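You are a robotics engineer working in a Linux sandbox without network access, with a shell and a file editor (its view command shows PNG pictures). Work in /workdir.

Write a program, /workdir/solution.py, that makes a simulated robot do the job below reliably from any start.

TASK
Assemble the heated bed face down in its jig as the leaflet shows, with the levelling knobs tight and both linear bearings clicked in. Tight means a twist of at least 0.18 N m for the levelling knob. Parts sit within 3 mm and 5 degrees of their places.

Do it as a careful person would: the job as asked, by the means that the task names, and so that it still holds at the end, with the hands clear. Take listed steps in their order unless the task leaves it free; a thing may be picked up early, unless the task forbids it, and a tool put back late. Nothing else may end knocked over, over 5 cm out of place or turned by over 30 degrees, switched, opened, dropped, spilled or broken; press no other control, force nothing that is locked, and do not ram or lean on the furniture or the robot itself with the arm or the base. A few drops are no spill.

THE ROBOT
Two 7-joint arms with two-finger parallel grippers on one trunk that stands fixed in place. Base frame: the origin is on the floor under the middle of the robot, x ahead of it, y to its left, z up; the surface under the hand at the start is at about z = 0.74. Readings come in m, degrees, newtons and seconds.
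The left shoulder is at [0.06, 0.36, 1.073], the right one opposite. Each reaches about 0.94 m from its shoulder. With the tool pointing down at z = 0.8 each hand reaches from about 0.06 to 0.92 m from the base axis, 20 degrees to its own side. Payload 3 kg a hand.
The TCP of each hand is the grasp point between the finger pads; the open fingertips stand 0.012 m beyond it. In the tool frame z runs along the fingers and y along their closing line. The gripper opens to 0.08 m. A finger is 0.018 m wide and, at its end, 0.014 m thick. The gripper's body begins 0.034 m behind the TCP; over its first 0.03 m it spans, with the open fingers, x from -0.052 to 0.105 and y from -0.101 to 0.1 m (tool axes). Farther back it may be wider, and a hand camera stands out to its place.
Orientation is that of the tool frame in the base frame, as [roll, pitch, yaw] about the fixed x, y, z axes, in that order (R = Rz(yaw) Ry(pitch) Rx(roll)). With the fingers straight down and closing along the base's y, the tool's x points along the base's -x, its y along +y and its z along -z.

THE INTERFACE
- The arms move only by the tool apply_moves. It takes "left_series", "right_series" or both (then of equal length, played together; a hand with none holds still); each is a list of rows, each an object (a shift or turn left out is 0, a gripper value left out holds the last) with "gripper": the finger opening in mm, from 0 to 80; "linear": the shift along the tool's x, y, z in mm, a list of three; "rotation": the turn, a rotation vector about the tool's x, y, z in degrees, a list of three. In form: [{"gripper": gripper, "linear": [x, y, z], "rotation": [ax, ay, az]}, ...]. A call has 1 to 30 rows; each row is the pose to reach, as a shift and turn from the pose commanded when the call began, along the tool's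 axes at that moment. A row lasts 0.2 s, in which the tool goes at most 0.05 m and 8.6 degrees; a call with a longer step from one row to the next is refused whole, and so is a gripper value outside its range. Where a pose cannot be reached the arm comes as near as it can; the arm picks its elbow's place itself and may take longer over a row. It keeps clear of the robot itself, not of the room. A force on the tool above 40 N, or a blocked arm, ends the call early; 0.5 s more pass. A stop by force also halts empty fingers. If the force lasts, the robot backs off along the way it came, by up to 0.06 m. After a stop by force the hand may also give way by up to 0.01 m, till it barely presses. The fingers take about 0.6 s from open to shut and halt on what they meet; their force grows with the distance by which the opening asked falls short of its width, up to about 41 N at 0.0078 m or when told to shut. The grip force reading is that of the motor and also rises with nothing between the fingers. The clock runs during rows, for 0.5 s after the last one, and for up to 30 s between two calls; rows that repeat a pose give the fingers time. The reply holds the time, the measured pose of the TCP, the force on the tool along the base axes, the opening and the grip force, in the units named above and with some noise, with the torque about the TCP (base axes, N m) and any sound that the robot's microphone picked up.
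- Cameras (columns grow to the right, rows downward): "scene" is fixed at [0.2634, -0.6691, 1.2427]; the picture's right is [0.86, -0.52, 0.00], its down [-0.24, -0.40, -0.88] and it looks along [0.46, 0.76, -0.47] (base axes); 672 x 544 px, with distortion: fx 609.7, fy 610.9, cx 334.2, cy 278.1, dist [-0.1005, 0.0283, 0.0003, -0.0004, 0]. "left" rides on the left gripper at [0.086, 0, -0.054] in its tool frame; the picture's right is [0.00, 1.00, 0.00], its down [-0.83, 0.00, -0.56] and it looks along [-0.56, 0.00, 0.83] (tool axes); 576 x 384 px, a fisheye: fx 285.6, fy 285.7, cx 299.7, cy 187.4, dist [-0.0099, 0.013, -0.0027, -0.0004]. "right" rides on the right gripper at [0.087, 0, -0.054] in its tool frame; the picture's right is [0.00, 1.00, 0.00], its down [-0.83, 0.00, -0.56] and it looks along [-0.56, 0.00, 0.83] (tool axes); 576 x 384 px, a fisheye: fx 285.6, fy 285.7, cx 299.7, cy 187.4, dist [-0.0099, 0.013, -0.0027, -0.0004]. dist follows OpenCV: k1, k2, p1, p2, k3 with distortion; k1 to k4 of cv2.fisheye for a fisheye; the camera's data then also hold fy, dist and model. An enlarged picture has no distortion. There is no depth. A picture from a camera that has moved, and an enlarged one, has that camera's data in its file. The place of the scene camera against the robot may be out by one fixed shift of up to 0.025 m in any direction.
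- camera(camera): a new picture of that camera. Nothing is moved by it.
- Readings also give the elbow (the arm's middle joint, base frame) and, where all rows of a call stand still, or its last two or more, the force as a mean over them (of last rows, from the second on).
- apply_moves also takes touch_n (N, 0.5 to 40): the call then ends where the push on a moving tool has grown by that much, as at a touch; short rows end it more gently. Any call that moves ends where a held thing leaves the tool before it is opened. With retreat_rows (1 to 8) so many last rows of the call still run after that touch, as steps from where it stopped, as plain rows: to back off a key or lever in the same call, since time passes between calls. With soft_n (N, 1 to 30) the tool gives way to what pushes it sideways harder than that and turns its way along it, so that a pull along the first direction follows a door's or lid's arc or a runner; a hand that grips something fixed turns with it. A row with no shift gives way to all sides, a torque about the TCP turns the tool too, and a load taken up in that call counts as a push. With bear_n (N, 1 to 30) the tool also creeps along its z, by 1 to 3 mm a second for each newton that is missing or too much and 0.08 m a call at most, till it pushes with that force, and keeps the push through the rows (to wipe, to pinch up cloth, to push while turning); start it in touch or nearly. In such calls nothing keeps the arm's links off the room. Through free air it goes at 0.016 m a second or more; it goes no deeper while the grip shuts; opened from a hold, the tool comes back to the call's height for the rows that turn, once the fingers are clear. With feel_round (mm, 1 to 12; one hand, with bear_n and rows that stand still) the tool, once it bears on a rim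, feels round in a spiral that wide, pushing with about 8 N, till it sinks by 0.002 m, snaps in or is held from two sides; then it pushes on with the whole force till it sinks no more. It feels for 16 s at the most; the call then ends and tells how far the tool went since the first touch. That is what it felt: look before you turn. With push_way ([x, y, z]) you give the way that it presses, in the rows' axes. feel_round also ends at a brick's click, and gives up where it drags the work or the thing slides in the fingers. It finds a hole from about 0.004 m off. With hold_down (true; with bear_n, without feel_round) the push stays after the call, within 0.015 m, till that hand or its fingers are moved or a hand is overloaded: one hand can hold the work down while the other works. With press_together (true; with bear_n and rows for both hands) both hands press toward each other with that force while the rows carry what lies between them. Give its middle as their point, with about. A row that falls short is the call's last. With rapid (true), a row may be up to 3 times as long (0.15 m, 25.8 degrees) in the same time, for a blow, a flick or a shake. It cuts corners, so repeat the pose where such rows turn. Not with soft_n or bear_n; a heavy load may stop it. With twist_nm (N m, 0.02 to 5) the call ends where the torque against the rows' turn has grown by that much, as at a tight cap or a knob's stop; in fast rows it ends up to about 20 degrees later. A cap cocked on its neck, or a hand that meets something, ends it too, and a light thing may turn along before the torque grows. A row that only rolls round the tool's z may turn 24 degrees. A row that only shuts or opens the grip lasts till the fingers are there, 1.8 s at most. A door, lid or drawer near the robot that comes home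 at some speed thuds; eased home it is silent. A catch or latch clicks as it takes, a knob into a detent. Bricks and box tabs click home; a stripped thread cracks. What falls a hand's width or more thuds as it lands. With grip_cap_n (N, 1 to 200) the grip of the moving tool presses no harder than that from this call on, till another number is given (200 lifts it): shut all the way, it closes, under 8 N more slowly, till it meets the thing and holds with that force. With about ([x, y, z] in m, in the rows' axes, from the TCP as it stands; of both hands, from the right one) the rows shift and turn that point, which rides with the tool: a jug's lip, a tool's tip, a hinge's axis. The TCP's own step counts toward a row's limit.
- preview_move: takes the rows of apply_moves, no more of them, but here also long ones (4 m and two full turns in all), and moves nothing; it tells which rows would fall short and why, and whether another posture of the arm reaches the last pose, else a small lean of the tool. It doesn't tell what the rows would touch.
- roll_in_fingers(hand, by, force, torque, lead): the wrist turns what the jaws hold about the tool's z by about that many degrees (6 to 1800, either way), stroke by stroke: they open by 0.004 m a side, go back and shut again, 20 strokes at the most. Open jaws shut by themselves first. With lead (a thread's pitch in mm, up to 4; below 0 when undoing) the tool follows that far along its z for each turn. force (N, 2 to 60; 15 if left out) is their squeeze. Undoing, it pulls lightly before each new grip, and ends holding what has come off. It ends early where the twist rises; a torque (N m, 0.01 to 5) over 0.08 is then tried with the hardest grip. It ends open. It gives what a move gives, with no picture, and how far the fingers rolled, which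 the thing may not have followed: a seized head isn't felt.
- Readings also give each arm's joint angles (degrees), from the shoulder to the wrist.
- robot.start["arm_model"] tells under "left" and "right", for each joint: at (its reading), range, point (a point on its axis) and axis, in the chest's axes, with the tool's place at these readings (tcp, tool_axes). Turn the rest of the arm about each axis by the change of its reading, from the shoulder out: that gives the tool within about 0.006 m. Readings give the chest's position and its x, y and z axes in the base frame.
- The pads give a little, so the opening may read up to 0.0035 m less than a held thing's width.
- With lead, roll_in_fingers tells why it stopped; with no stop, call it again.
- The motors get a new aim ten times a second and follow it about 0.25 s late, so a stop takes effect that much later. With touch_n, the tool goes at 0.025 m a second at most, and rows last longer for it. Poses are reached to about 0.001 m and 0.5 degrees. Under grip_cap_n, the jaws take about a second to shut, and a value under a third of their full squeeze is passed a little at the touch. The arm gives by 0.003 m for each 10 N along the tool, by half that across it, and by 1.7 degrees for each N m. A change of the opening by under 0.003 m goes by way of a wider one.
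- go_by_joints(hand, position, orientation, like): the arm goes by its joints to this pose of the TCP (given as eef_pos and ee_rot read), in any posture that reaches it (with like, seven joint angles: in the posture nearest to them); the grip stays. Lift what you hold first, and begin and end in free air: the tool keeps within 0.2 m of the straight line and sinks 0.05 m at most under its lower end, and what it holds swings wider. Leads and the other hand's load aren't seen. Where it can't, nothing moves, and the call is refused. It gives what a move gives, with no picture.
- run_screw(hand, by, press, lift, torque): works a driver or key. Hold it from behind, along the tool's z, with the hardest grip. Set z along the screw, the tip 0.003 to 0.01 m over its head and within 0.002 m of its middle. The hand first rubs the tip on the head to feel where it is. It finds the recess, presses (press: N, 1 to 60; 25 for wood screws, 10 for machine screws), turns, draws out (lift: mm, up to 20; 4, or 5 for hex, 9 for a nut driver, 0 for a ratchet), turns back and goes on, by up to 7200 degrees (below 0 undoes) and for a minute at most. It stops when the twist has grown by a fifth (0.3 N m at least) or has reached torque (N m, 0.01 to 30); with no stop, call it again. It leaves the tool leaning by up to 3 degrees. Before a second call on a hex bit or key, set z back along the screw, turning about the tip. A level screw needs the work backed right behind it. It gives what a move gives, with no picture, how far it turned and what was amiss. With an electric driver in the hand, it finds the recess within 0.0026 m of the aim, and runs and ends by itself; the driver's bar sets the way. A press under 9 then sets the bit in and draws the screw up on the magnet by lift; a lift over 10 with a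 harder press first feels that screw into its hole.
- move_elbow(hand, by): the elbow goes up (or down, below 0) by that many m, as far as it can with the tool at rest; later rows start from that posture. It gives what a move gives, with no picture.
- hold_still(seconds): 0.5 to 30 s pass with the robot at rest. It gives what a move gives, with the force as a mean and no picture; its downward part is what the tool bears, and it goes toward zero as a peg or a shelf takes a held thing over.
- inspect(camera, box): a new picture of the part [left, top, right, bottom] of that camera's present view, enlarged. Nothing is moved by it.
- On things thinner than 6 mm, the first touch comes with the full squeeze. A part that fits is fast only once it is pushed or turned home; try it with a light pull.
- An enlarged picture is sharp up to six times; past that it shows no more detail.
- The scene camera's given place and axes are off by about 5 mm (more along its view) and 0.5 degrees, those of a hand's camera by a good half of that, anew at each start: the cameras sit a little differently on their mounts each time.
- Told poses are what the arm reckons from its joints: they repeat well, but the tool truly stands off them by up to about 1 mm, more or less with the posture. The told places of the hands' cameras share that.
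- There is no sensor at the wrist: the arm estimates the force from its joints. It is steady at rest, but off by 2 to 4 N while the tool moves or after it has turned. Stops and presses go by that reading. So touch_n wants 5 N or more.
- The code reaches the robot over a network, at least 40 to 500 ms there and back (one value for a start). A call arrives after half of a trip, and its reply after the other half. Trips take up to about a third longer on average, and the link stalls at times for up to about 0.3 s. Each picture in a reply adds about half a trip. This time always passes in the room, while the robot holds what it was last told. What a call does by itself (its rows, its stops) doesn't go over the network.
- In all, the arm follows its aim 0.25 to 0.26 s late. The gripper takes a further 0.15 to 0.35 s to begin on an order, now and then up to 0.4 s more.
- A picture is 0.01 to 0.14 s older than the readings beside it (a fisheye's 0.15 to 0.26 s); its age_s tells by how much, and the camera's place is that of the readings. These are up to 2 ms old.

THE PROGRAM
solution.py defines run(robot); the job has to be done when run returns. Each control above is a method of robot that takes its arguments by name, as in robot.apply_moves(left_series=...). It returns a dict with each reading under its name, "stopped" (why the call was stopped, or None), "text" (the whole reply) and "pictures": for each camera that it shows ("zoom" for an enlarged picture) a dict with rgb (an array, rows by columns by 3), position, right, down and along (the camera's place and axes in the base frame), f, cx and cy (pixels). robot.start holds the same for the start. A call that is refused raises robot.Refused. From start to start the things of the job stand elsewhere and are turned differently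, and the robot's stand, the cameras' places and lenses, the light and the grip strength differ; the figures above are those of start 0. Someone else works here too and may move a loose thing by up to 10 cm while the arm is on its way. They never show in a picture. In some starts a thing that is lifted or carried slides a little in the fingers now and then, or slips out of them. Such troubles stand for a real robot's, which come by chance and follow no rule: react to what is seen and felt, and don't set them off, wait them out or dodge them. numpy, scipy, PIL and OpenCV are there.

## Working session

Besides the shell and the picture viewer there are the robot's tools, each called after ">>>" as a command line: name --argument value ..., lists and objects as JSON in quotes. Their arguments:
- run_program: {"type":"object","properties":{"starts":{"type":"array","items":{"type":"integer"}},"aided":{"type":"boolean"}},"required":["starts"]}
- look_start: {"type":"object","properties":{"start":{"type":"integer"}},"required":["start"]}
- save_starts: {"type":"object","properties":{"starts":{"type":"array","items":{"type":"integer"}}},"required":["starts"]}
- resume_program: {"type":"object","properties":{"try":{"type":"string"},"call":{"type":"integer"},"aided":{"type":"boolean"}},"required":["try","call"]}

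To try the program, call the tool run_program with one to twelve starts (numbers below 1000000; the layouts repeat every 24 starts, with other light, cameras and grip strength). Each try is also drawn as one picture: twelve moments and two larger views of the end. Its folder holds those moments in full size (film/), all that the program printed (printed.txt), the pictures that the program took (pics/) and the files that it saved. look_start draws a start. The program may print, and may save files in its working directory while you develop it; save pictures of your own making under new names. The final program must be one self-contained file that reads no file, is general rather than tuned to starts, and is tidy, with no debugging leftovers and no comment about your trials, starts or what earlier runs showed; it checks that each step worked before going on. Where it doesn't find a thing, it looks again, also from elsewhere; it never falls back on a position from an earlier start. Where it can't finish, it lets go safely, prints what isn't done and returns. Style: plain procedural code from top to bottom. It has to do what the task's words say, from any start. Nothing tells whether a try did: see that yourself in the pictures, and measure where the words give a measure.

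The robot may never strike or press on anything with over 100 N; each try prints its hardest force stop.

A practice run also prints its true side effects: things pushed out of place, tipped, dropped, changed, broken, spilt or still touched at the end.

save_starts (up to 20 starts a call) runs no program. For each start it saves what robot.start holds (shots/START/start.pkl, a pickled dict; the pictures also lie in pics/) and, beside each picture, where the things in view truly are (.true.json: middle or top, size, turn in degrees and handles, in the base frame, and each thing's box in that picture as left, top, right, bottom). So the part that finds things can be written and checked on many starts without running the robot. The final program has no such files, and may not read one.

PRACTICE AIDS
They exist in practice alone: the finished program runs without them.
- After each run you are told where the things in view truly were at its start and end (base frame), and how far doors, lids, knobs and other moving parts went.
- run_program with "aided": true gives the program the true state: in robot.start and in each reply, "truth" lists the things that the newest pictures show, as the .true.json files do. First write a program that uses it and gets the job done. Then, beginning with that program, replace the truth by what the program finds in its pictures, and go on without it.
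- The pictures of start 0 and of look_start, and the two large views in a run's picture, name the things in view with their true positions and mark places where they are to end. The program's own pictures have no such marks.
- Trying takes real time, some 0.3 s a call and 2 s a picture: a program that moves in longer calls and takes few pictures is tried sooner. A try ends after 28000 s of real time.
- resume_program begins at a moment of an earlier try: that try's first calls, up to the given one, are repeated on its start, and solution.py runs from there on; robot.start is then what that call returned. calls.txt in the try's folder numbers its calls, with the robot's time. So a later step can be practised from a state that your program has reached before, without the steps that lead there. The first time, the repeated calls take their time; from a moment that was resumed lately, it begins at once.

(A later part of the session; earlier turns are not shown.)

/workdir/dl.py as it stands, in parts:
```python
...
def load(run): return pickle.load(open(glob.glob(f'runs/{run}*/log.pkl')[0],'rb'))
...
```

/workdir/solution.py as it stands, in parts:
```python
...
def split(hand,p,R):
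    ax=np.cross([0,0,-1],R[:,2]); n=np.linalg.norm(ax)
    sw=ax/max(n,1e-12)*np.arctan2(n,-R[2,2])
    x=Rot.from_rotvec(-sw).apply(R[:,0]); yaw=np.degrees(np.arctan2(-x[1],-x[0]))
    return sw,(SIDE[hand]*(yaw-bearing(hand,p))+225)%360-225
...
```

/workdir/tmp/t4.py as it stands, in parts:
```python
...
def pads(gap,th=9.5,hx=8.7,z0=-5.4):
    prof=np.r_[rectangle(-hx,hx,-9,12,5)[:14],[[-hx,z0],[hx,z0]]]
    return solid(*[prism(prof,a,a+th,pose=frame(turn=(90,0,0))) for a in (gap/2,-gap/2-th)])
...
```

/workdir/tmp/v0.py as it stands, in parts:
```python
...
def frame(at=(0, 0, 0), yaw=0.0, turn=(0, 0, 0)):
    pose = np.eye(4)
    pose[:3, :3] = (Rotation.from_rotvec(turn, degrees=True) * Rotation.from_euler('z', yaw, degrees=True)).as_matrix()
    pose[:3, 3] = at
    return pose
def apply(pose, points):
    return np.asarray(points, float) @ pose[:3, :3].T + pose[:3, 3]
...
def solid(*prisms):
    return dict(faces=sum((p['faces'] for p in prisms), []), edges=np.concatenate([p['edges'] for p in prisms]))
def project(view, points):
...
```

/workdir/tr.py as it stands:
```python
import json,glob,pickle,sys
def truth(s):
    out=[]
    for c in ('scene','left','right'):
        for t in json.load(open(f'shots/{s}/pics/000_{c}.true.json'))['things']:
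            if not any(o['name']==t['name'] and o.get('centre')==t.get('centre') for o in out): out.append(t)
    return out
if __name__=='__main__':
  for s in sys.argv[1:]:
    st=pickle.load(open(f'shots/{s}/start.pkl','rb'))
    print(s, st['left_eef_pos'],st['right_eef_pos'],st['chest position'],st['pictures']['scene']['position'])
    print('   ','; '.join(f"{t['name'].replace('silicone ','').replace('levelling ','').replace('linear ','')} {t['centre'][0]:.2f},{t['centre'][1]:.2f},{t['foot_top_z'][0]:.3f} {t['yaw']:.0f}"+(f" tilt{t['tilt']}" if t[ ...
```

```bash
cd /workdir; cat > tmp/t6.py <<'EOF'
from t4 import *
import pickle, json
from tr import truth
def chroma(rgb,wood):
    f=cv2.GaussianBlur(rgb.astype(np.float32),(0,0),.7)/wood; t=f.mean(2)+.05
    return np.dstack([(f[...,0]-f[...,1])/t,(f[...,2]-f[...,1])/t,t])
col={}
for s in range(12):
    st=pickle.load(open(f'shots/{s}/start.pkl','rb'))
    for h in('left','right'):
        pic=st['pictures'][h]; v=mk(dict(hand=h,S=st,pic=pic),[0]*6); v['dist']=pic['dist']
        wood=np.median(pic['rgb'][20:200,100:480].reshape(-1,3),0); C=chroma(pic['rgb'],wood)
        for t in truth(s):
            X=np.array(t['centre'])*1000; n=t['name']; T=frame(X,t['yaw'])
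            P={'cable guide':[[-16,0,4]],'levelling knob':[[10,0,5],[-10,0,5]],'bed carriage':[[50,0,-6],[-50,0,-6]],'heated bed':[[30,-40,-15]]}.get(n,[[0,0,0]])
            items=[(n,p) for p in apply(T,P)]
            if n=='heated bed': items+=[('jig',X+[-97,-97,-12]),('wood',X+[-150,200,-18]),('wood',X+[120,-400,-18]),('wood',X+[140,0,-18])]
            for n,p in items:
                px=project(v,p)
                if 50<px[0]<530 and 5<px[1]<255: col.setdefault(n,[]).append(C[int(px[1]+.5),int(px[0]+.5)])
        col.setdefault('body',[]).append(np.median(C[376:,120:160].reshape(-1,3),0))
for k,c in col.items(): print(k,len(c),*np.percentile(c,[3,25,50,75,97],axis=0))
L={e['tag']:e for e in load('003')}
for t,ps in dict(knobA=[(250,200),(60,60),(250,90)],knobB=[(250,150),(250,360),(250,100)],spB=[(240,220),(170,370)],guide0=[(270,350),(150,220)],car150=[(280,200),(280,360),(280,60)]).items():
    C=chroma(L[t]['pic']['rgb'],np.array([153,138,96.])); print(t,*[C[y,x] for x,y in ps])
EOF
python3 tmp/t6.py 2>&1 | tail -30
```

```text
cable guide 18 [ 0.47 -0.06  0.27] [0.78 0.   0.32] [0.9  0.13 0.46] [1.2  0.17 0.51] [1.42 0.22 0.57]
short silicone spacer 18 [-0.37  0.54  0.22] [-0.33  0.84  0.41] [-0.32  0.93  0.49] [-0.27  1.    0.6 ] [-0.16  1.24  0.71]
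silicone spacer 48 [ 0.38 -0.62  0.27] [ 0.57 -0.56  0.49] [ 0.68 -0.49  0.59] [ 0.73 -0.37  0.69] [ 1.08 -0.29  0.8 ]
bed carriage 22 [-0.12  0.26  0.78] [-0.11  0.28  0.9 ] [-0.1   0.3   1.17] [-0.09  0.32  1.27] [-0.09  0.35  1.61]
linear bearing 39 [-0.11  0.07  0.57] [-0.09  0.15  0.74] [-0.08  0.21  0.85] [-0.04  0.28  1.27] [-0.02  0.32  1.51]
levelling knob 137 [ 0.02 -0.84  0.71] [ 0.05 -0.75  0.8 ] [ 0.06 -0.65  0.84] [ 0.07 -0.52  0.87] [ 0.1  -0.32  0.97]
heated bed 18 [-0.1   0.21  0.38] [-0.09  0.24  0.4 ] [-0.08  0.26  0.48] [-0.07  0.28  0.53] [-0.06  0.3   0.84]
jig 22 [-0.62  0.27  0.64] [-0.58  0.34  0.71] [-0.51  0.35  0.76] [-0.46  0.36  0.8 ] [-0.41  0.37  0.85]
wood 49 [-0.11 -0.47  0.67] [-0.01 -0.04  1.08] [ 0.01 -0.02  1.13] [0.02 0.   1.17] [0.36 0.33 1.41]
body 24 [-0.08  0.07  0.63] [-0.06  0.11  0.69] [-0.05  0.15  0.75] [-0.04  0.17  0.79] [-0.01  0.21  0.86]
pinned planet carrier 13 [-0.1   0.2   0.77] [-0.09  0.26  1.13] [-0.09  0.28  1.25] [-0.08  0.28  1.33] [-0.07  0.29  1.37]
bare stepper motor 11 [-0.11  0.23  0.72] [-0.1   0.28  0.92] [-0.09  0.28  1.06] [-0.08  0.29  1.17] [-0.06  0.3   1.25]
ring gear housing 9 [-0.32  0.25  0.44] [-0.28  0.64  0.51] [-0.26  0.89  0.54] [-0.17  0.91  0.57] [-0.06  0.97  0.64]
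knobA [ 0.1  -0.75  0.62] [0.01 0.01 0.83] [-0.   -0.04  0.66]
knobB [ 0.13 -0.99  0.37] [ 0.08 -0.71  0.85] [ 0.05 -0.15  0.31]
spB [ 0.79 -0.63  0.34] [ 0.65 -0.46  0.61]
guide0 [ 1.26 -0.    0.38] [1.16 0.   0.27]
car150 [-0.1   0.33  1.54] [-0.1   0.3   1.36] [0.   0.01 1.2 ]
```

```bash
cd /workdir; cat > src/a_geometry.py <<'EOF'
"""Assemble the heated bed in its jig, in the leaflet's order.

The left hand fits the cable guide, the spacers, the carriage, the knobs and the bearings; a part that it cannot
take as it lies is first brought to a free spot by whichever hand can. Everything is located by fitting the
outlines of simple solid models to pictures of the hand cameras.

Lengths are in mm and angles in degrees. A pose is a 4 x 4 matrix, in the base frame unless said otherwise.
"""
from itertools import product
from types import SimpleNamespace

import cv2
import numpy as np
from numpy.linalg import inv, norm
from scipy.ndimage import gaussian_filter1d
from scipy.spatial.transform import Rotation


# ---------------------------------------------------------------- poses and solids

def frame(at=(0, 0, 0), yaw=0.0, turn=(0, 0, 0)):
    """The pose at a point, turned by yaw about z and then by a rotation vector."""
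    pose = np.eye(4)
    pose[:3, :3] = cv2.Rodrigues(np.radians(np.array(turn, float)))[0] @ cv2.Rodrigues(np.radians([0.0, 0.0, yaw]))[0]
    pose[:3, 3] = at
    return pose


def apply(pose, points):
    return np.asarray(points, float) @ pose[:3, :3].T + pose[:3, 3]


def raised(pose, height):
    return frame((0, 0, height)) @ pose


def turn_of(pose):
    return Rotation.from_matrix(pose[:3, :3]).as_rotvec(degrees=True)


def heading(vector):
    return np.degrees(np.arctan2(vector[1], vector[0]))


def swing(start, end):
    """The shortest rotation vector that takes one unit vector to another."""
    axis = np.cross(start, end)
    return axis / (norm(axis) + 1e-12) * np.degrees(np.arctan2(norm(axis), np.dot(start, end)))


def lattice(xs, ys, zs):
    return np.stack(np.meshgrid(xs, ys, zs, indexing='ij'), -1).reshape(-1, 3).astype(float)


def circle(radius, x=0.0, y=0.0, count=48):
    angle = np.arange(count) * 2 * np.pi / count
    return np.c_[x + radius * np.cos(angle), y + radius * np.sin(angle)]


def rectangle(x0, x1, y0, y1, radius=0.0):
    """An anticlockwise loop from the corner (x1, y1) on; a rounded corner has seven points."""
    x0, x1, y0, y1 = x0 + radius, x1 - radius, y0 + radius, y1 - radius
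    arc = np.linspace(0, np.pi / 2, 7 if radius else 1)
    return np.array([(x + radius * np.cos(angle), y + radius * np.sin(angle))
                     for k, (x, y) in enumerate([(x1, y1), (x0, y1), (x0, y0), (x1, y0)])
                     for angle in arc + k * np.pi / 2])


def prism(outer, z0, z1, holes=(), turn=(0, 0, 0), spacing=1.0):
    """A solid: its faces, and samples of its edges (point, direction, normals of the two faces that meet there)."""
    loops = [outer] + [hole[::-1] for hole in holes]
    ends = [[np.c_[loop, np.full(len(loop), z)] for loop in loops] for z in (z0, z1)]
    up = np.array([0.0, 0.0, 1.0])
    faces, edges = list(ends), []
    for low, high in zip(*ends):
        out = np.cross(low - np.roll(low, 1, 0), up)
        out /= norm(out, axis=1, keepdims=True)
        for i in range(len(low)):
            faces.append([[low[i - 1], low[i], high[i], high[i - 1]]])
            for a, b, other in ((low[i - 1], low[i], -up), (high[i - 1], high[i], up),
                                (low[i - 1], high[i - 1], out[i - 1])):
                count = max(1, round(norm(b - a) / spacing))
                edges += [(a + (b - a) * (k + 0.5) / count, (b - a) / norm(b - a), out[i], other)
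                          for k in range(count)]
    pose = frame(turn=turn)
    return SimpleNamespace(faces=[[apply(pose, loop) for loop in face] for face in faces], edges=apply(pose, edges))


def union(*solids):
    return SimpleNamespace(faces=[face for solid in solids for face in solid.faces],
                           edges=np.concatenate([solid.edges for solid in solids]))


def guide_solid():
    """Origin under the screw hole; the pin hole and the cable channel lie toward -x."""
    plate = rectangle(-36.7, 9, -8, 8, 3.2)
    return union(prism(plate, 0, 2.5, [circle(4.5, x, 0, 24) for x in (0, -18)]),
                 prism(plate, 2.5, 3, [circle(2.9, x, 0, 24) for x in (0, -18)]),
                 prism(rectangle(-36.7, -23.2, -8, 18.8), 0, 7.6),
                 prism(rectangle(-36.7, -33.7, -8, 18.8), 7.6, 14),
                 prism(rectangle(-26.2, -23.2, -8, 18.8), 7.6, 14))


def carriage_solid():
    """The plate alone. Origin under its middle, x along the bearings."""
    bar = rectangle(60, 80, -80, 80, 9)
    half = np.r_[[[60, -50]], bar[14:], bar[:14], [[60, 50]]]
    plate = np.r_[half, -half]
    return union(prism(plate, 0, 2.5, [circle(4.5, x, y, 16) for x, y in SCREWS], spacing=2),
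                 prism(plate, 2.5, 3, [circle(3, x, y, 16) for x, y in SCREWS], spacing=2))


def pads_solid(gap):
    """What a hand's camera sees of the two black finger pads, in the tool frame."""
    side = np.r_[rectangle(-8.7, 8.7, -9, 12, 5)[:14], [[-8.7, -5.4], [8.7, -5.4]]]
    front = np.r_[side[:7], [[8.6, -5.4], [8.7, -5.4]]]
    return union(*[prism(loop, start, start + thick, turn=(90, 0, 0))
                   for loop, thick in ((side, 7.5), (front, 9.5)) for start in (gap / 2, -gap / 2 - thick)])


def hand_solid(gap):
    """The fingers and the lower edge of the gripper's body, slightly oversize, in the tool frame."""
    finger = np.array([(-12.5, 0), (6, 0), (6, 6), (26, 14), (26, 9), (36, 9), (36, 30), (26, 28), (-12.5, 15)])
    finger = finger + (0, gap / 2 - 0.4)
    return union(prism(finger, -9.5, 9.5, turn=(0, 90, 0), spacing=99),
                 prism(finger[::-1] * (1, -1), -9.5, 9.5, turn=(0, 90, 0), spacing=99),
                 *[prism(rectangle(-20, 0, y, y + 40), -45, -32, spacing=99) for y in range(-100, 100, 40)])


# ---------------------------------------------------------------- the robot, the bed and the parts

TABLE = 740.0
SIDE = {'left': 1, 'right': -1}
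SHOULDER = {'left': np.array([60.0, 360.0, 1073.0]), 'right': np.array([60.0, -360.0, 1073.0])}
DOWN = frame(turn=(0, 180, 0))                  # fingers down, camera toward the robot
MOUNT = frame((86, 0, -54), 90, (0, -34.2, 0))  # a hand's camera in its tool frame, before calibration
UP = np.array([0.0, 0.0, 1.0])

# The bed's frame lies on the table under its middle, with x toward the leaflet. The first screw has the pin beside it.
SCREWS = [(70, -70), (70, 70), (-70, 70), (-70, -70)]
SCREW_TOP = 37.0
BED = prism(rectangle(-90, 90, -90, 90), 2.9, 3, spacing=2)
BED.edges = BED.edges[abs(BED.edges[:, 0, :2]).min(1) < 54]     # the jig hides the corners

# A colour is (red - green, blue - green) over the brightness, in a picture balanced so that the table is neutral.
GREY, TEAL = (-0.1, 0.29), (-0.55, 0.35)

GUIDE = SimpleNamespace(name='cable guide', solid=guide_solid(), colour=(1.1, 0.05), middle=(-17, 3, 6), radius=28)
SHORT_SPACER = SimpleNamespace(name='short spacer', solid=prism(circle(8), 0.3, 14.7), colour=(-0.33, 1.0), middle=(0, 0, 7.5), radius=11)
SPACER = SimpleNamespace(name='spacer', solid=prism(circle(8), 0.3, 17.7), colour=(0.7, -0.52), middle=(0, 0, 9), radius=12)
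CARRIAGE = SimpleNamespace(name='carriage', solid=carriage_solid(), colour=GREY, middle=(0, 0, 3), radius=110)
KNOB = SimpleNamespace(name='knob', solid=prism(circle(19.25 + 0.77 * np.cos(np.arange(96) * np.pi / 4), count=96), 3.4, 13), colour=(0.07, -0.72), middle=(0, 0, 8), radius=21)
BEARING = SimpleNamespace(name='bearing', solid=prism(circle(7.5), -22.3, 22.3, turn=(0, 90, 0)), colour=(-0.08, 0.22), middle=(0, 0, 0), radius=24)

job = SimpleNamespace()     # the robot, its latest readings and what has been seen; filled by run()
EOF
cat > src/b_motion.py <<'EOF'


# ---------------------------------------------------------------- moving

def send(control, **arguments):
    """Call one of the robot's controls and keep the readings of its reply."""
    reply = getattr(job.robot, control)(**arguments)
    job.readings.update(reply)
    return reply


def tool(hand):
    pose = frame(np.array(job.readings[hand + '_eef_pos']) * 1000)
    pose[:3, :3] = Rotation.from_euler('xyz', job.readings[hand + '_ee_rot'], degrees=True).as_matrix()
    return pose


def gap(hand):
    return job.readings[hand + '_finger_gap'] * 1000


def lean_and_twist(hand, pose):
    """A tool pose's lean from the vertical (a rotation vector) and the angle that it asks of the last joint."""
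    lean = swing(-UP, pose[:3, 2])
    yaw = heading(-(frame(turn=-lean) @ pose)[:3, 0])
    return lean, (SIDE[hand] * (yaw - heading(pose[:3, 3] - SHOULDER[hand])) + 225) % 360 - 225


def stretch(hand, pose):
    """The distance from the shoulder to the wrist's centre that a tool pose needs; 719 mm with a straight arm."""
    shoulder = apply(inv(pose), SHOULDER[hand])
    return np.hypot(norm(shoulder[:2]) - 88, shoulder[2] + 207)


def reachable(hand, pose):
    return 240 < stretch(hand, pose) < 717 and -190 < lean_and_twist(hand, pose)[1] < 80


def path(hand, start, goal, step):
    """Tool poses along a straight line, gentle at both ends, turning the way that the last joint allows."""
    (lean0, twist0), (lean1, twist1) = lean_and_twist(hand, start), lean_and_twist(hand, goal)
    yaw0 = heading(start[:3, 3] - SHOULDER[hand]) + SIDE[hand] * twist0
    yaw1 = heading(goal[:3, 3] - SHOULDER[hand]) + SIDE[hand] * twist1
    shift = goal[:3, 3] - start[:3, 3]
    count = int(np.ceil(max(norm(shift) / step, np.hypot(yaw1 - yaw0, norm(lean1 - lean0)) / 7, 0.1)))
    shares = np.append(np.arange(0.5, count) / count, 1)
    return [frame(start[:3, 3] + s * shift, yaw0 + s * (yaw1 - yaw0), lean0 + s * (lean1 - lean0)) for s in shares]


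def play(hand, poses, **options):
    """One apply_moves call through the given tool poses."""
    local = [inv(tool(hand)) @ pose for pose in poses]
    rows = [dict(linear=pose[:3, 3].tolist(), rotation=turn_of(pose).tolist()) for pose in local]
    return send('apply_moves', **{hand + '_series': rows}, **options)


def move(hand, goal, step=35.0, **options):
    """Go straight to a tool pose. Gives the last reply."""
    while True:
        poses = path(hand, tool(hand), goal, step)
        reply = play(hand, (poses + [goal])[:24], **options)
        if len(poses) < 24 or reply['stopped']:
            return reply


def set_fingers(hand, opening, **options):
    return send('apply_moves', **{hand + '_series': [dict(gripper=float(np.clip(opening, 0, 80)))]}, **options)
EOF
cat > src/c_vision.py <<'EOF'


# ---------------------------------------------------------------- pictures and outlines

def make_view(hand, picture):
    """A picture with its camera's pose and lens, its colours against the table's, and a mask of the hand in it."""
    balanced = cv2.GaussianBlur(np.float32(picture['rgb']), (0, 0), 0.7) / job.wood[hand]
    light = balanced.mean(2) + 0.05
    view = SimpleNamespace(eye=tool(hand) @ job.mount[hand], lens=picture, light=light,
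                           colour=(balanced[..., ::2] - balanced[..., 1:2]) / light[..., None])
    view.hidden = cv2.dilate(silhouette(view, hand_solid(gap(hand)), tool(hand)), np.ones((7, 7), np.uint8))
    return view


def look(hand):
    return make_view(hand, send('camera', camera=hand)['pictures'][hand])


def look_at(hand, point, radius):
    """An enlarged view of what lies within a radius of a point."""
    camera = SimpleNamespace(eye=tool(hand) @ job.mount[hand], lens=job.lens[hand])
    size = np.array(camera.lens['rgb'].shape[1::-1])
    centre = np.clip(project(camera, point), 10, size - 10)
    half = np.clip(camera.lens['f'] * radius / norm(point - camera.eye[:3, 3]), 45, 190)
    box = np.r_[np.maximum(centre - half, 0), np.minimum(centre + half, size)]
    return make_view(hand, send('inspect', camera=hand, box=[int(edge) for edge in box])['pictures']['zoom'])


def project(view, points):
    local, lens = apply(inv(view.eye), points), view.lens
    if lens.get('model') == 'fisheye':
        off = norm(local[..., :2], axis=-1, keepdims=True) + 1e-9
        angle = np.arctan2(off, local[..., 2:])
        flat = local[..., :2] / off * angle * np.polyval([*lens['dist'][::-1], 1], np.minimum(angle, 1.3) ** 2)
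    else:
        flat = local[..., :2] / np.maximum(local[..., 2:], 1.0)
    return flat * lens['f'] + (lens['cx'], lens['cy'])


def sample(image, pixels, outside=None):
    """The image's values at an array of pixels; beyond its border the given value, or else the border's own."""
    grid = np.float32(pixels).reshape(len(pixels), -1, 2)
    border = dict(borderMode=cv2.BORDER_REPLICATE) if outside is None else dict(borderValue=outside)
    return cv2.remap(image, grid, None, cv2.INTER_LINEAR, **border).reshape(pixels.shape[:-1] + image.shape[2:])


def likeness(view, colour):
    """About 1 where the view has that colour, 0 on the table and on other colours."""
    scaled = np.float32(colour) / np.dot(colour, colour)
    along, across = view.colour @ scaled, view.colour @ (scaled[::-1] * (1, -1))
    return np.float32(np.clip(np.minimum(along, 3 - along) - 2 * np.maximum(abs(across) - 0.2, 0), 0, 1))


def silhouette(view, solid, pose):
    mask = np.zeros(view.light.shape, np.uint8)
    loops = [loop for face in solid.faces for loop in face]
    pixels = np.clip(project(view, apply(pose, np.concatenate(loops))), -1500, 2000)
    loops = iter(np.split(np.int32(np.round(pixels * 16)), np.cumsum([len(loop) for loop in loops])))
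    for face in solid.faces:
        cv2.fillPoly(mask, [next(loops) for _ in face], 1, shift=4)
    return mask


def outline(view, solid, pose):
    """The visible samples of a solid's outline: their points on the solid, their pixels and outward normals."""
    point, along, first, second = solid.edges.transpose(1, 0, 2)
    sight = point - apply(inv(pose), view.eye[:3, 3])
    rim = (sight * first).sum(1) * (sight * second).sum(1) < 0
    point, along, out = point[rim], along[rim], (first + second)[rim]
    pixel = project(view, apply(pose, point))
    normal = (project(view, apply(pose, point + 0.1 * along)) - pixel)[:, ::-1] * (1, -1)
    normal *= np.sign((normal * (project(view, apply(pose, point + 0.1 * out)) - pixel)).sum(1, keepdims=True))
    normal /= norm(normal, axis=1, keepdims=True) + 1e-12
    seen = (sample(silhouette(view, solid, pose), pixel + 2 * normal, 1) == 0) & (sample(view.hidden, pixel, 1) == 0)
    return point[seen], pixel[seen], normal[seen]


def find_steps(image, pixel, normal, span):
    """How far along each normal, within a span, the image drops most steeply, and by how much it drops."""
    stride = max(0.8, span / 6) / 3
    offset = np.arange(-span - 9 * stride, span + 9.1 * stride, stride)
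    profile = sample(image, pixel[:, None] + offset[:, None] * normal[:, None])
    drop, offset = -7.5 * gaussian_filter1d(profile, 3, axis=1, order=1)[:, 9:-9], offset[9:-9]
    peak = (drop[:, 1:-1] >= drop[:, :-2]) & (drop[:, 1:-1] > drop[:, 2:])
    rating = np.where(peak, drop[:, 1:-1], 0) * np.exp(-0.7 * (offset[1:-1] / span) ** 2)
    best = rating.argmax(1) + 1
    before, top, after = (drop[np.arange(len(pixel)), best + k] for k in (-1, 0, 1))
    fine = np.clip(0.5 * (before - after) / np.minimum(before - 2 * top + after, -1e-9), -0.5, 0.5)
    return offset[best] + fine * stride, np.where(rating.max(1) > 0, top, 0)


def fit(sights, solid, guess, doubt, reach=24):
    """Shift and turn a solid till its outline lies on the edges of what is bright in some (view, image) pairs.

    doubt tells how far the guess may be off along and about its own axes, reach how far in pixels.
    Gives the pose and the share of the outline that found its edge.
    """
    change, doubt = np.zeros(6), np.array(doubt, float) + 1e-6

    def posed(by):
        return guess @ frame(by[:3], turn=by[3:])

    for span in [s for s in (90, 60, 40, 24, 16, 10, 6, 4, 4) if s <= reach]:
        found = []
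        for view, image in sights:
            point, pixel, normal = outline(view, solid, posed(change))
            if len(point):
                moved = np.array([project(view, apply(posed(change + 0.01 * unit), point)) for unit in np.eye(6)])
                found.append((((moved - pixel) * normal).sum(2).T * 100, *find_steps(image, pixel, normal, span)))
        if not found:
            return guess, 0.0
        slope, miss, drop = (np.concatenate(column) for column in zip(*found))
        trust, step = np.clip((drop - 0.05) / 0.2, 0, 1), np.zeros(6)
        for scale in span * np.array([1, 0.6, 0.4, 0.3, 0.25, 0.25]):
            weighted = slope.T * trust / (1 + ((miss - slope @ step) / scale) ** 2) ** 2 * 400 / len(miss) / span ** 2
            step = np.linalg.solve(weighted @ slope + np.diag(doubt ** -2), weighted @ miss - change / doubt ** 2)
        change += step
    return posed(change), np.mean((abs(miss - slope @ step) < 2.5) & (trust > 0.1))


def calibrate(hand):
    """Correct the place of a hand's camera by where it sees the open finger pads. Tells whether that worked."""
    pose = tool(hand)
    views = [look_at(hand, apply(pose, (0, side * (gap(hand) / 2 + 4), 3)), 22) for side in (-1, 1)]
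    for view in views:
        view.hidden[:] = 0
    sights = [(view, -np.log(np.maximum(view.light, 0.3))) for view in views]
    seen, share = fit(sights, pads_solid(gap(hand)), pose, (4, 4, 4, 0, 0, 0), reach=90)
    if share > 0.5:
        job.mount[hand] = inv(seen) @ pose @ job.mount[hand]
    return share > 0.7
EOF
cat > dev/hook.py <<'EOF'


# ======== development hook ========
import pickle as _pickle, traceback as _tb, os as _os, sys as _sys
np.set_printoptions(precision=2, suppress=True, linewidth=220)
_D = SimpleNamespace(n=0, k=0, pic=0, out=None, log=[])
def six(T): return np.r_[T[:3, 3], turn_of(T)].round(2)
def say(*a):
    print(*a, file=_D.out, flush=True)
class _Proxy:
    def __init__(s, r): s.r = r; s.start = r.start; s.Refused = r.Refused
    def __getattr__(s, name):
        def f(**kw):
            _D.n += 1
            r = getattr(s.r, name)(**kw)
            _D.pic += bool(r.get('pictures'))
            _D.log.append((name, kw, {k: v for k, v in r.items() if k not in ('pictures', 'truth')}, _D.pic, list(r.get('pictures', {}))))
            h = kw.get('hand') or ('left' if 'left_series' in kw else 'right' if 'right_series' in kw else None)
            who = '<'.join(f.name for f in _tb.extract_stack()[-3:-7:-1] if f.name not in ('play', 'run', '<listcomp>'))
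            if h and 'clock' in r:
                o = {k: v for k, v in kw.items() if 'series' not in k and k != 'hand'}
                ex = ' | '.join(l for l in r['text'].split('\n') if not l.startswith(('left_', 'right_', 'chest', 'clock', 'left joints', 'right joints')))
                say(f"#{_D.n} {r['clock']} {h[0]} {who} {o or ''} p={np.array(r[h+'_eef_pos'])*1000} F={r[h+'_force']} Tz={r[h+'_ft_torque'][2]} g={r[h+'_finger_gap']*1000:.1f}/{r[h+'_finger_force']} q3,7={r[h+'_joint angles'][2]},{r[h+'_joint angles'][6]} {'!! '+ex if ex else ''}")
            return r
        return f
_fit = fit
def fit(sights, solid, guess, doubt, reach=24):
    T, q = _fit(sights, solid, guess, doubt, reach)
    _D.k += 1
    who = [f.name for f in _tb.extract_stack()[-2:-6:-1] if f.name[0] != '<'][0]
    say(f"  fit{_D.k} pic{_D.pic} {who} at={T[:3,3]} d={six(inv(guess) @ T)} q={q:.2f}")
    ims = []
    for v, _ in sights:
        im = (255 * (np.asarray(v.lens['rgb']) / 255) ** .75).astype(np.uint8)
        for p in outline(v, solid, T)[1]:
            cv2.circle(im, tuple(np.int32(p * 16).tolist()), 14, (0, 255, 0), -1, cv2.LINE_AA, 4)
        ims.append(cv2.resize(im, (576, 576)) if len(sights) > 1 else im)
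    cv2.imwrite(f'fit{_D.k:03d}_{who}.jpg', np.hstack(ims)[..., ::-1], [1, 80])
    return T, q
_run = run
def run(robot):
    _D.out = open('trace.txt', 'w')
    try:
        _run(_Proxy(robot))
    finally:
        _pickle.dump(dict(start={k: v for k, v in robot.start.items()}, log=_D.log), open('calls.pkl', 'wb'))
EOF
cat > dev/e3.py <<'EOF'


def true(name):
    ts = [t for t in job.robot.start['truth'] if t['name'] == name]
    ts.sort(key=lambda t: norm(np.array(t['centre'])*1000-SHOULDER['left']))
    return [frame(np.array(t['centre'])*[1000,1000,0]+[0,0,TABLE], t['yaw']) for t in ts]
def see_bed():
    move('left', raised(tool('left'), max(0, 810-tool('left')[2,3])))
    move('left', job.bed @ frame((0,0,150),-90) @ DOWN)
    vs=[look_at('left',apply(job.bed,(x,y,3)),45) for x,y in ((90,0),(-90,0),(0,85),(0,-90))]
    T,q=fit([(v,-v.light) for v in vs],BED,job.bed,(5,5,2,0,0,2),reach=40)
    job.bed=T
def settle(goal):
    for i in range(4):
        e=six(inv(goal)@tool('left')); say('   err',e)
        if norm(e[:2])<0.3 and i: break
        play('left',[goal@frame((a*np.cos(k*np.pi/2),a*np.sin(k*np.pi/2),0),0.4*a*np.cos(k*np.pi/2)) for k,a in enumerate(np.linspace(2.5,0,14))]+[goal])
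def do(part, T, hold, width, goal, doubt, hover=60):
    H='left'
    set_fingers(H,60)
    move(H, raised(T@hold,hover))
    v=look_at(H,apply(T,part.middle),part.radius+12)
    T,q=fit([(v,likeness(v,part.colour))],part.solid,T,(3,3,0.3,0,0,doubt[5] and 8),reach=40)
    set_fingers(H,width+10)
    move(H,raised(T@hold,15)); move(H,T@hold,5,touch_n=10); say('   err',six(inv(T@hold)@tool(H)))
    set_fingers(H,0)
    def held(G):
        P=tool(H)@G
        pts=[(apply(P,(x,y,3)),25) for x,y in SCREWS] if part is CARRIAGE else [(apply(P,part.middle),part.radius+6)]
        vs=[look_at(H,*p) for p in pts]
        P,q=fit([(v,likeness(v,part.colour)) for v in vs],part.solid,P,doubt,reach=40)
        return inv(tool(H))@P
    move(H,raised(tool(H),55),20)
    G=held(inv(hold))
    up=goal@inv(G); up[2,3]=810
    move(H,up)
    if part is not CARRIAGE: G=held(G)
    else: held(G)
    end=goal@inv(G)
    top=raised(end,(job.bed[2,3]+SCREW_TOP+3-goal[2,3]) if part is not BEARING else 14)
    move(H,top,10); settle(top)
    move(H,raised(end,-1.5),4,touch_n=10); say('   end',six(inv(end)@tool(H)))
    look_at(H,apply(goal,part.middle),part.radius+15)
    return end
def release():
    set_fingers('left',gap('left')+6); move('left',raised(tool('left'),50),12); set_fingers('left',80)
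def run(robot):
    job.robot=robot; job.readings=dict(robot.start); job.lens={h:robot.start['pictures'][h] for h in SIDE}
    job.wood={h:np.float32(np.median(job.lens[h]['rgb'][20:200,100:480].reshape(-1,3),0)) for h in SIDE}
    job.mount={h:MOUNT for h in SIDE}
    say(calibrate('left'),calibrate('right'))
    move('right',frame((420,-480,1000))@DOWN)
    job.bed=frame(true('heated bed')[0][:3,3]); see_bed()
    do(GUIDE,true('cable guide')[0]@frame((13.9,-5.3,0)),frame((-30,13.5,16.8),90)@DOWN@frame(turn=(0,-6,0)),13.5,job.bed@frame((70,-70,3),-90),(1,3,3,8,1,1))
    release(); see_bed()
    T=frame(true('short silicone spacer')[0][:3,3])
    do(SHORT_SPACER,T,frame((0,0,15),-90)@DOWN,16,job.bed@frame((70,-70,6)),(1,1,3,2,2,0))
    release(); see_bed()
    for T,(x,y) in zip(true('silicone spacer'),SCREWS[1:]):
        do(SPACER,frame(T[:3,3]),frame((0,0,18),-90)@DOWN,16,job.bed@frame((x,y,3)),(1,1,3,2,2,0))
        release()
    see_bed()
    do(CARRIAGE,true('bed carriage')[0]@frame(yaw=180),frame((0,0,17))@DOWN,14,job.bed@frame((0,0,21),-90),(3,1,3,1,5,1),150)
    release(); see_bed()
    end=do(KNOB,true('levelling knob')[0]@frame(yaw=60),frame((0,0,14))@DOWN,40,job.bed@frame((-70,70,24),-90),(3,1,3,1,5,8))
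EOF
cat > build.sh <<'EOF'
#!/bin/bash
# usage: build.sh [extra files...]  -> solution.py = src/*.py + extras
cd /workdir; cat src/*.py "$@" > solution.py; python3 -c "import solution"
EOF
chmod +x build.sh; ./build.sh dev/e3.py dev/hook.py
```

```text
(no output)
```

>>> run_program --starts '[0]' --aided true

```text
start 0: the program crashed; ended at 2 s after 5 calls; force stops 0; side effects: none; picture: runs/005_start0/film.png
truly, at the start (base frame, m): cable guide middle [0.605, -0.006, 0.747], turned 43.0 degrees; short silicone spacer middle [0.688, -0.022, 0.747], turned -110.0 degrees; silicone spacer middle [0.569, 0.107, 0.749], turned -81.0 degrees; silicone spacer middle [0.759, 0.001, 0.749], turned 66.0 degrees; silicone spacer middle [0.666, -0.142, 0.749], turned 145.0 degrees; bed carriage middle [0.773, 0.482, 0.749], turned 150.0 degrees; linear bearing middle [0.827, -0.078, 0.747], turned -152.0 degrees; linear bearing middle [0.422, -0.133, 0.747], turned 171.0 degrees; levelling knob middle [0.717, 0.314, 0.747], turned -54.0 degrees; levelling knob middle [0.821, -0.263, 0.747], turned -138.0 degrees; levelling knob middle [0.534, -0.181, 0.747], turned -20.0 degrees; levelling knob middle [0.548, 0.261, 0.747], turned -138.0 degrees; heated bed middle [0.705, 0.14, 0.758], turned -90.0 degrees; pinned planet carrier middle [0.63, -0.345, 0.755], turned -70.0 degrees; bare stepper motor middle [0.62, -0.455, 0.771], turned -86.0 degrees
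truly, at the end (base frame, m): cable guide middle [0.605, -0.006, 0.747], turned 43.0 degrees; short silicone spacer middle [0.688, -0.022, 0.747], turned -110.0 degrees; silicone spacer middle [0.569, 0.107, 0.749], turned -81.0 degrees; silicone spacer middle [0.759, 0.001, 0.749], turned 66.0 degrees; silicone spacer middle [0.666, -0.142, 0.749], turned 145.0 degrees; bed carriage middle [0.773, 0.482, 0.749], turned 150.0 degrees; linear bearing middle [0.827, -0.078, 0.747], turned -152.0 degrees; linear bearing middle [0.422, -0.133, 0.747], turned 171.0 degrees; levelling knob middle [0.717, 0.314, 0.747], turned -54.0 degrees; levelling knob middle [0.821, -0.263, 0.747], turned -138.0 degrees; levelling knob middle [0.534, -0.181, 0.747], turned -20.0 degrees; levelling knob middle [0.548, 0.261, 0.747], turned -138.0 degrees; heated bed middle [0.705, 0.14, 0.758], turned -90.0 degrees; pinned planet carrier middle [0.63, -0.345, 0.755], turned -70.0 degrees; bare stepper motor middle [0.62, -0.455, 0.771], turned -86.0 degrees
Traceback (most recent call last):
  File "solution.py", line 462, in run
    _run(_Proxy(robot))
    ~~~~^^^^^^^^^^^^^^^
  File "solution.py", line 405, in run
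    move('right',frame((420,-480,1000))@DOWN)
    ~~~~^^^^^^^^^^^^^^^^^^^^^^^^^^^^^^^^^^^^^
  File "solution.py", line 216, in move
    reply = play(hand, (poses + [goal])[:24], **options)
  File "solution.py", line 209, in play
    return send('apply_moves', **{hand + '_series': rows}, **options)
  File "solution.py", line 162, in send
    reply = getattr(job.robot, control)(**arguments)
  File "solution.py", line 433, in f
    r = getattr(s.r, name)(**kw)
Refused: row 1 steps farther than a row can; nothing moved
```

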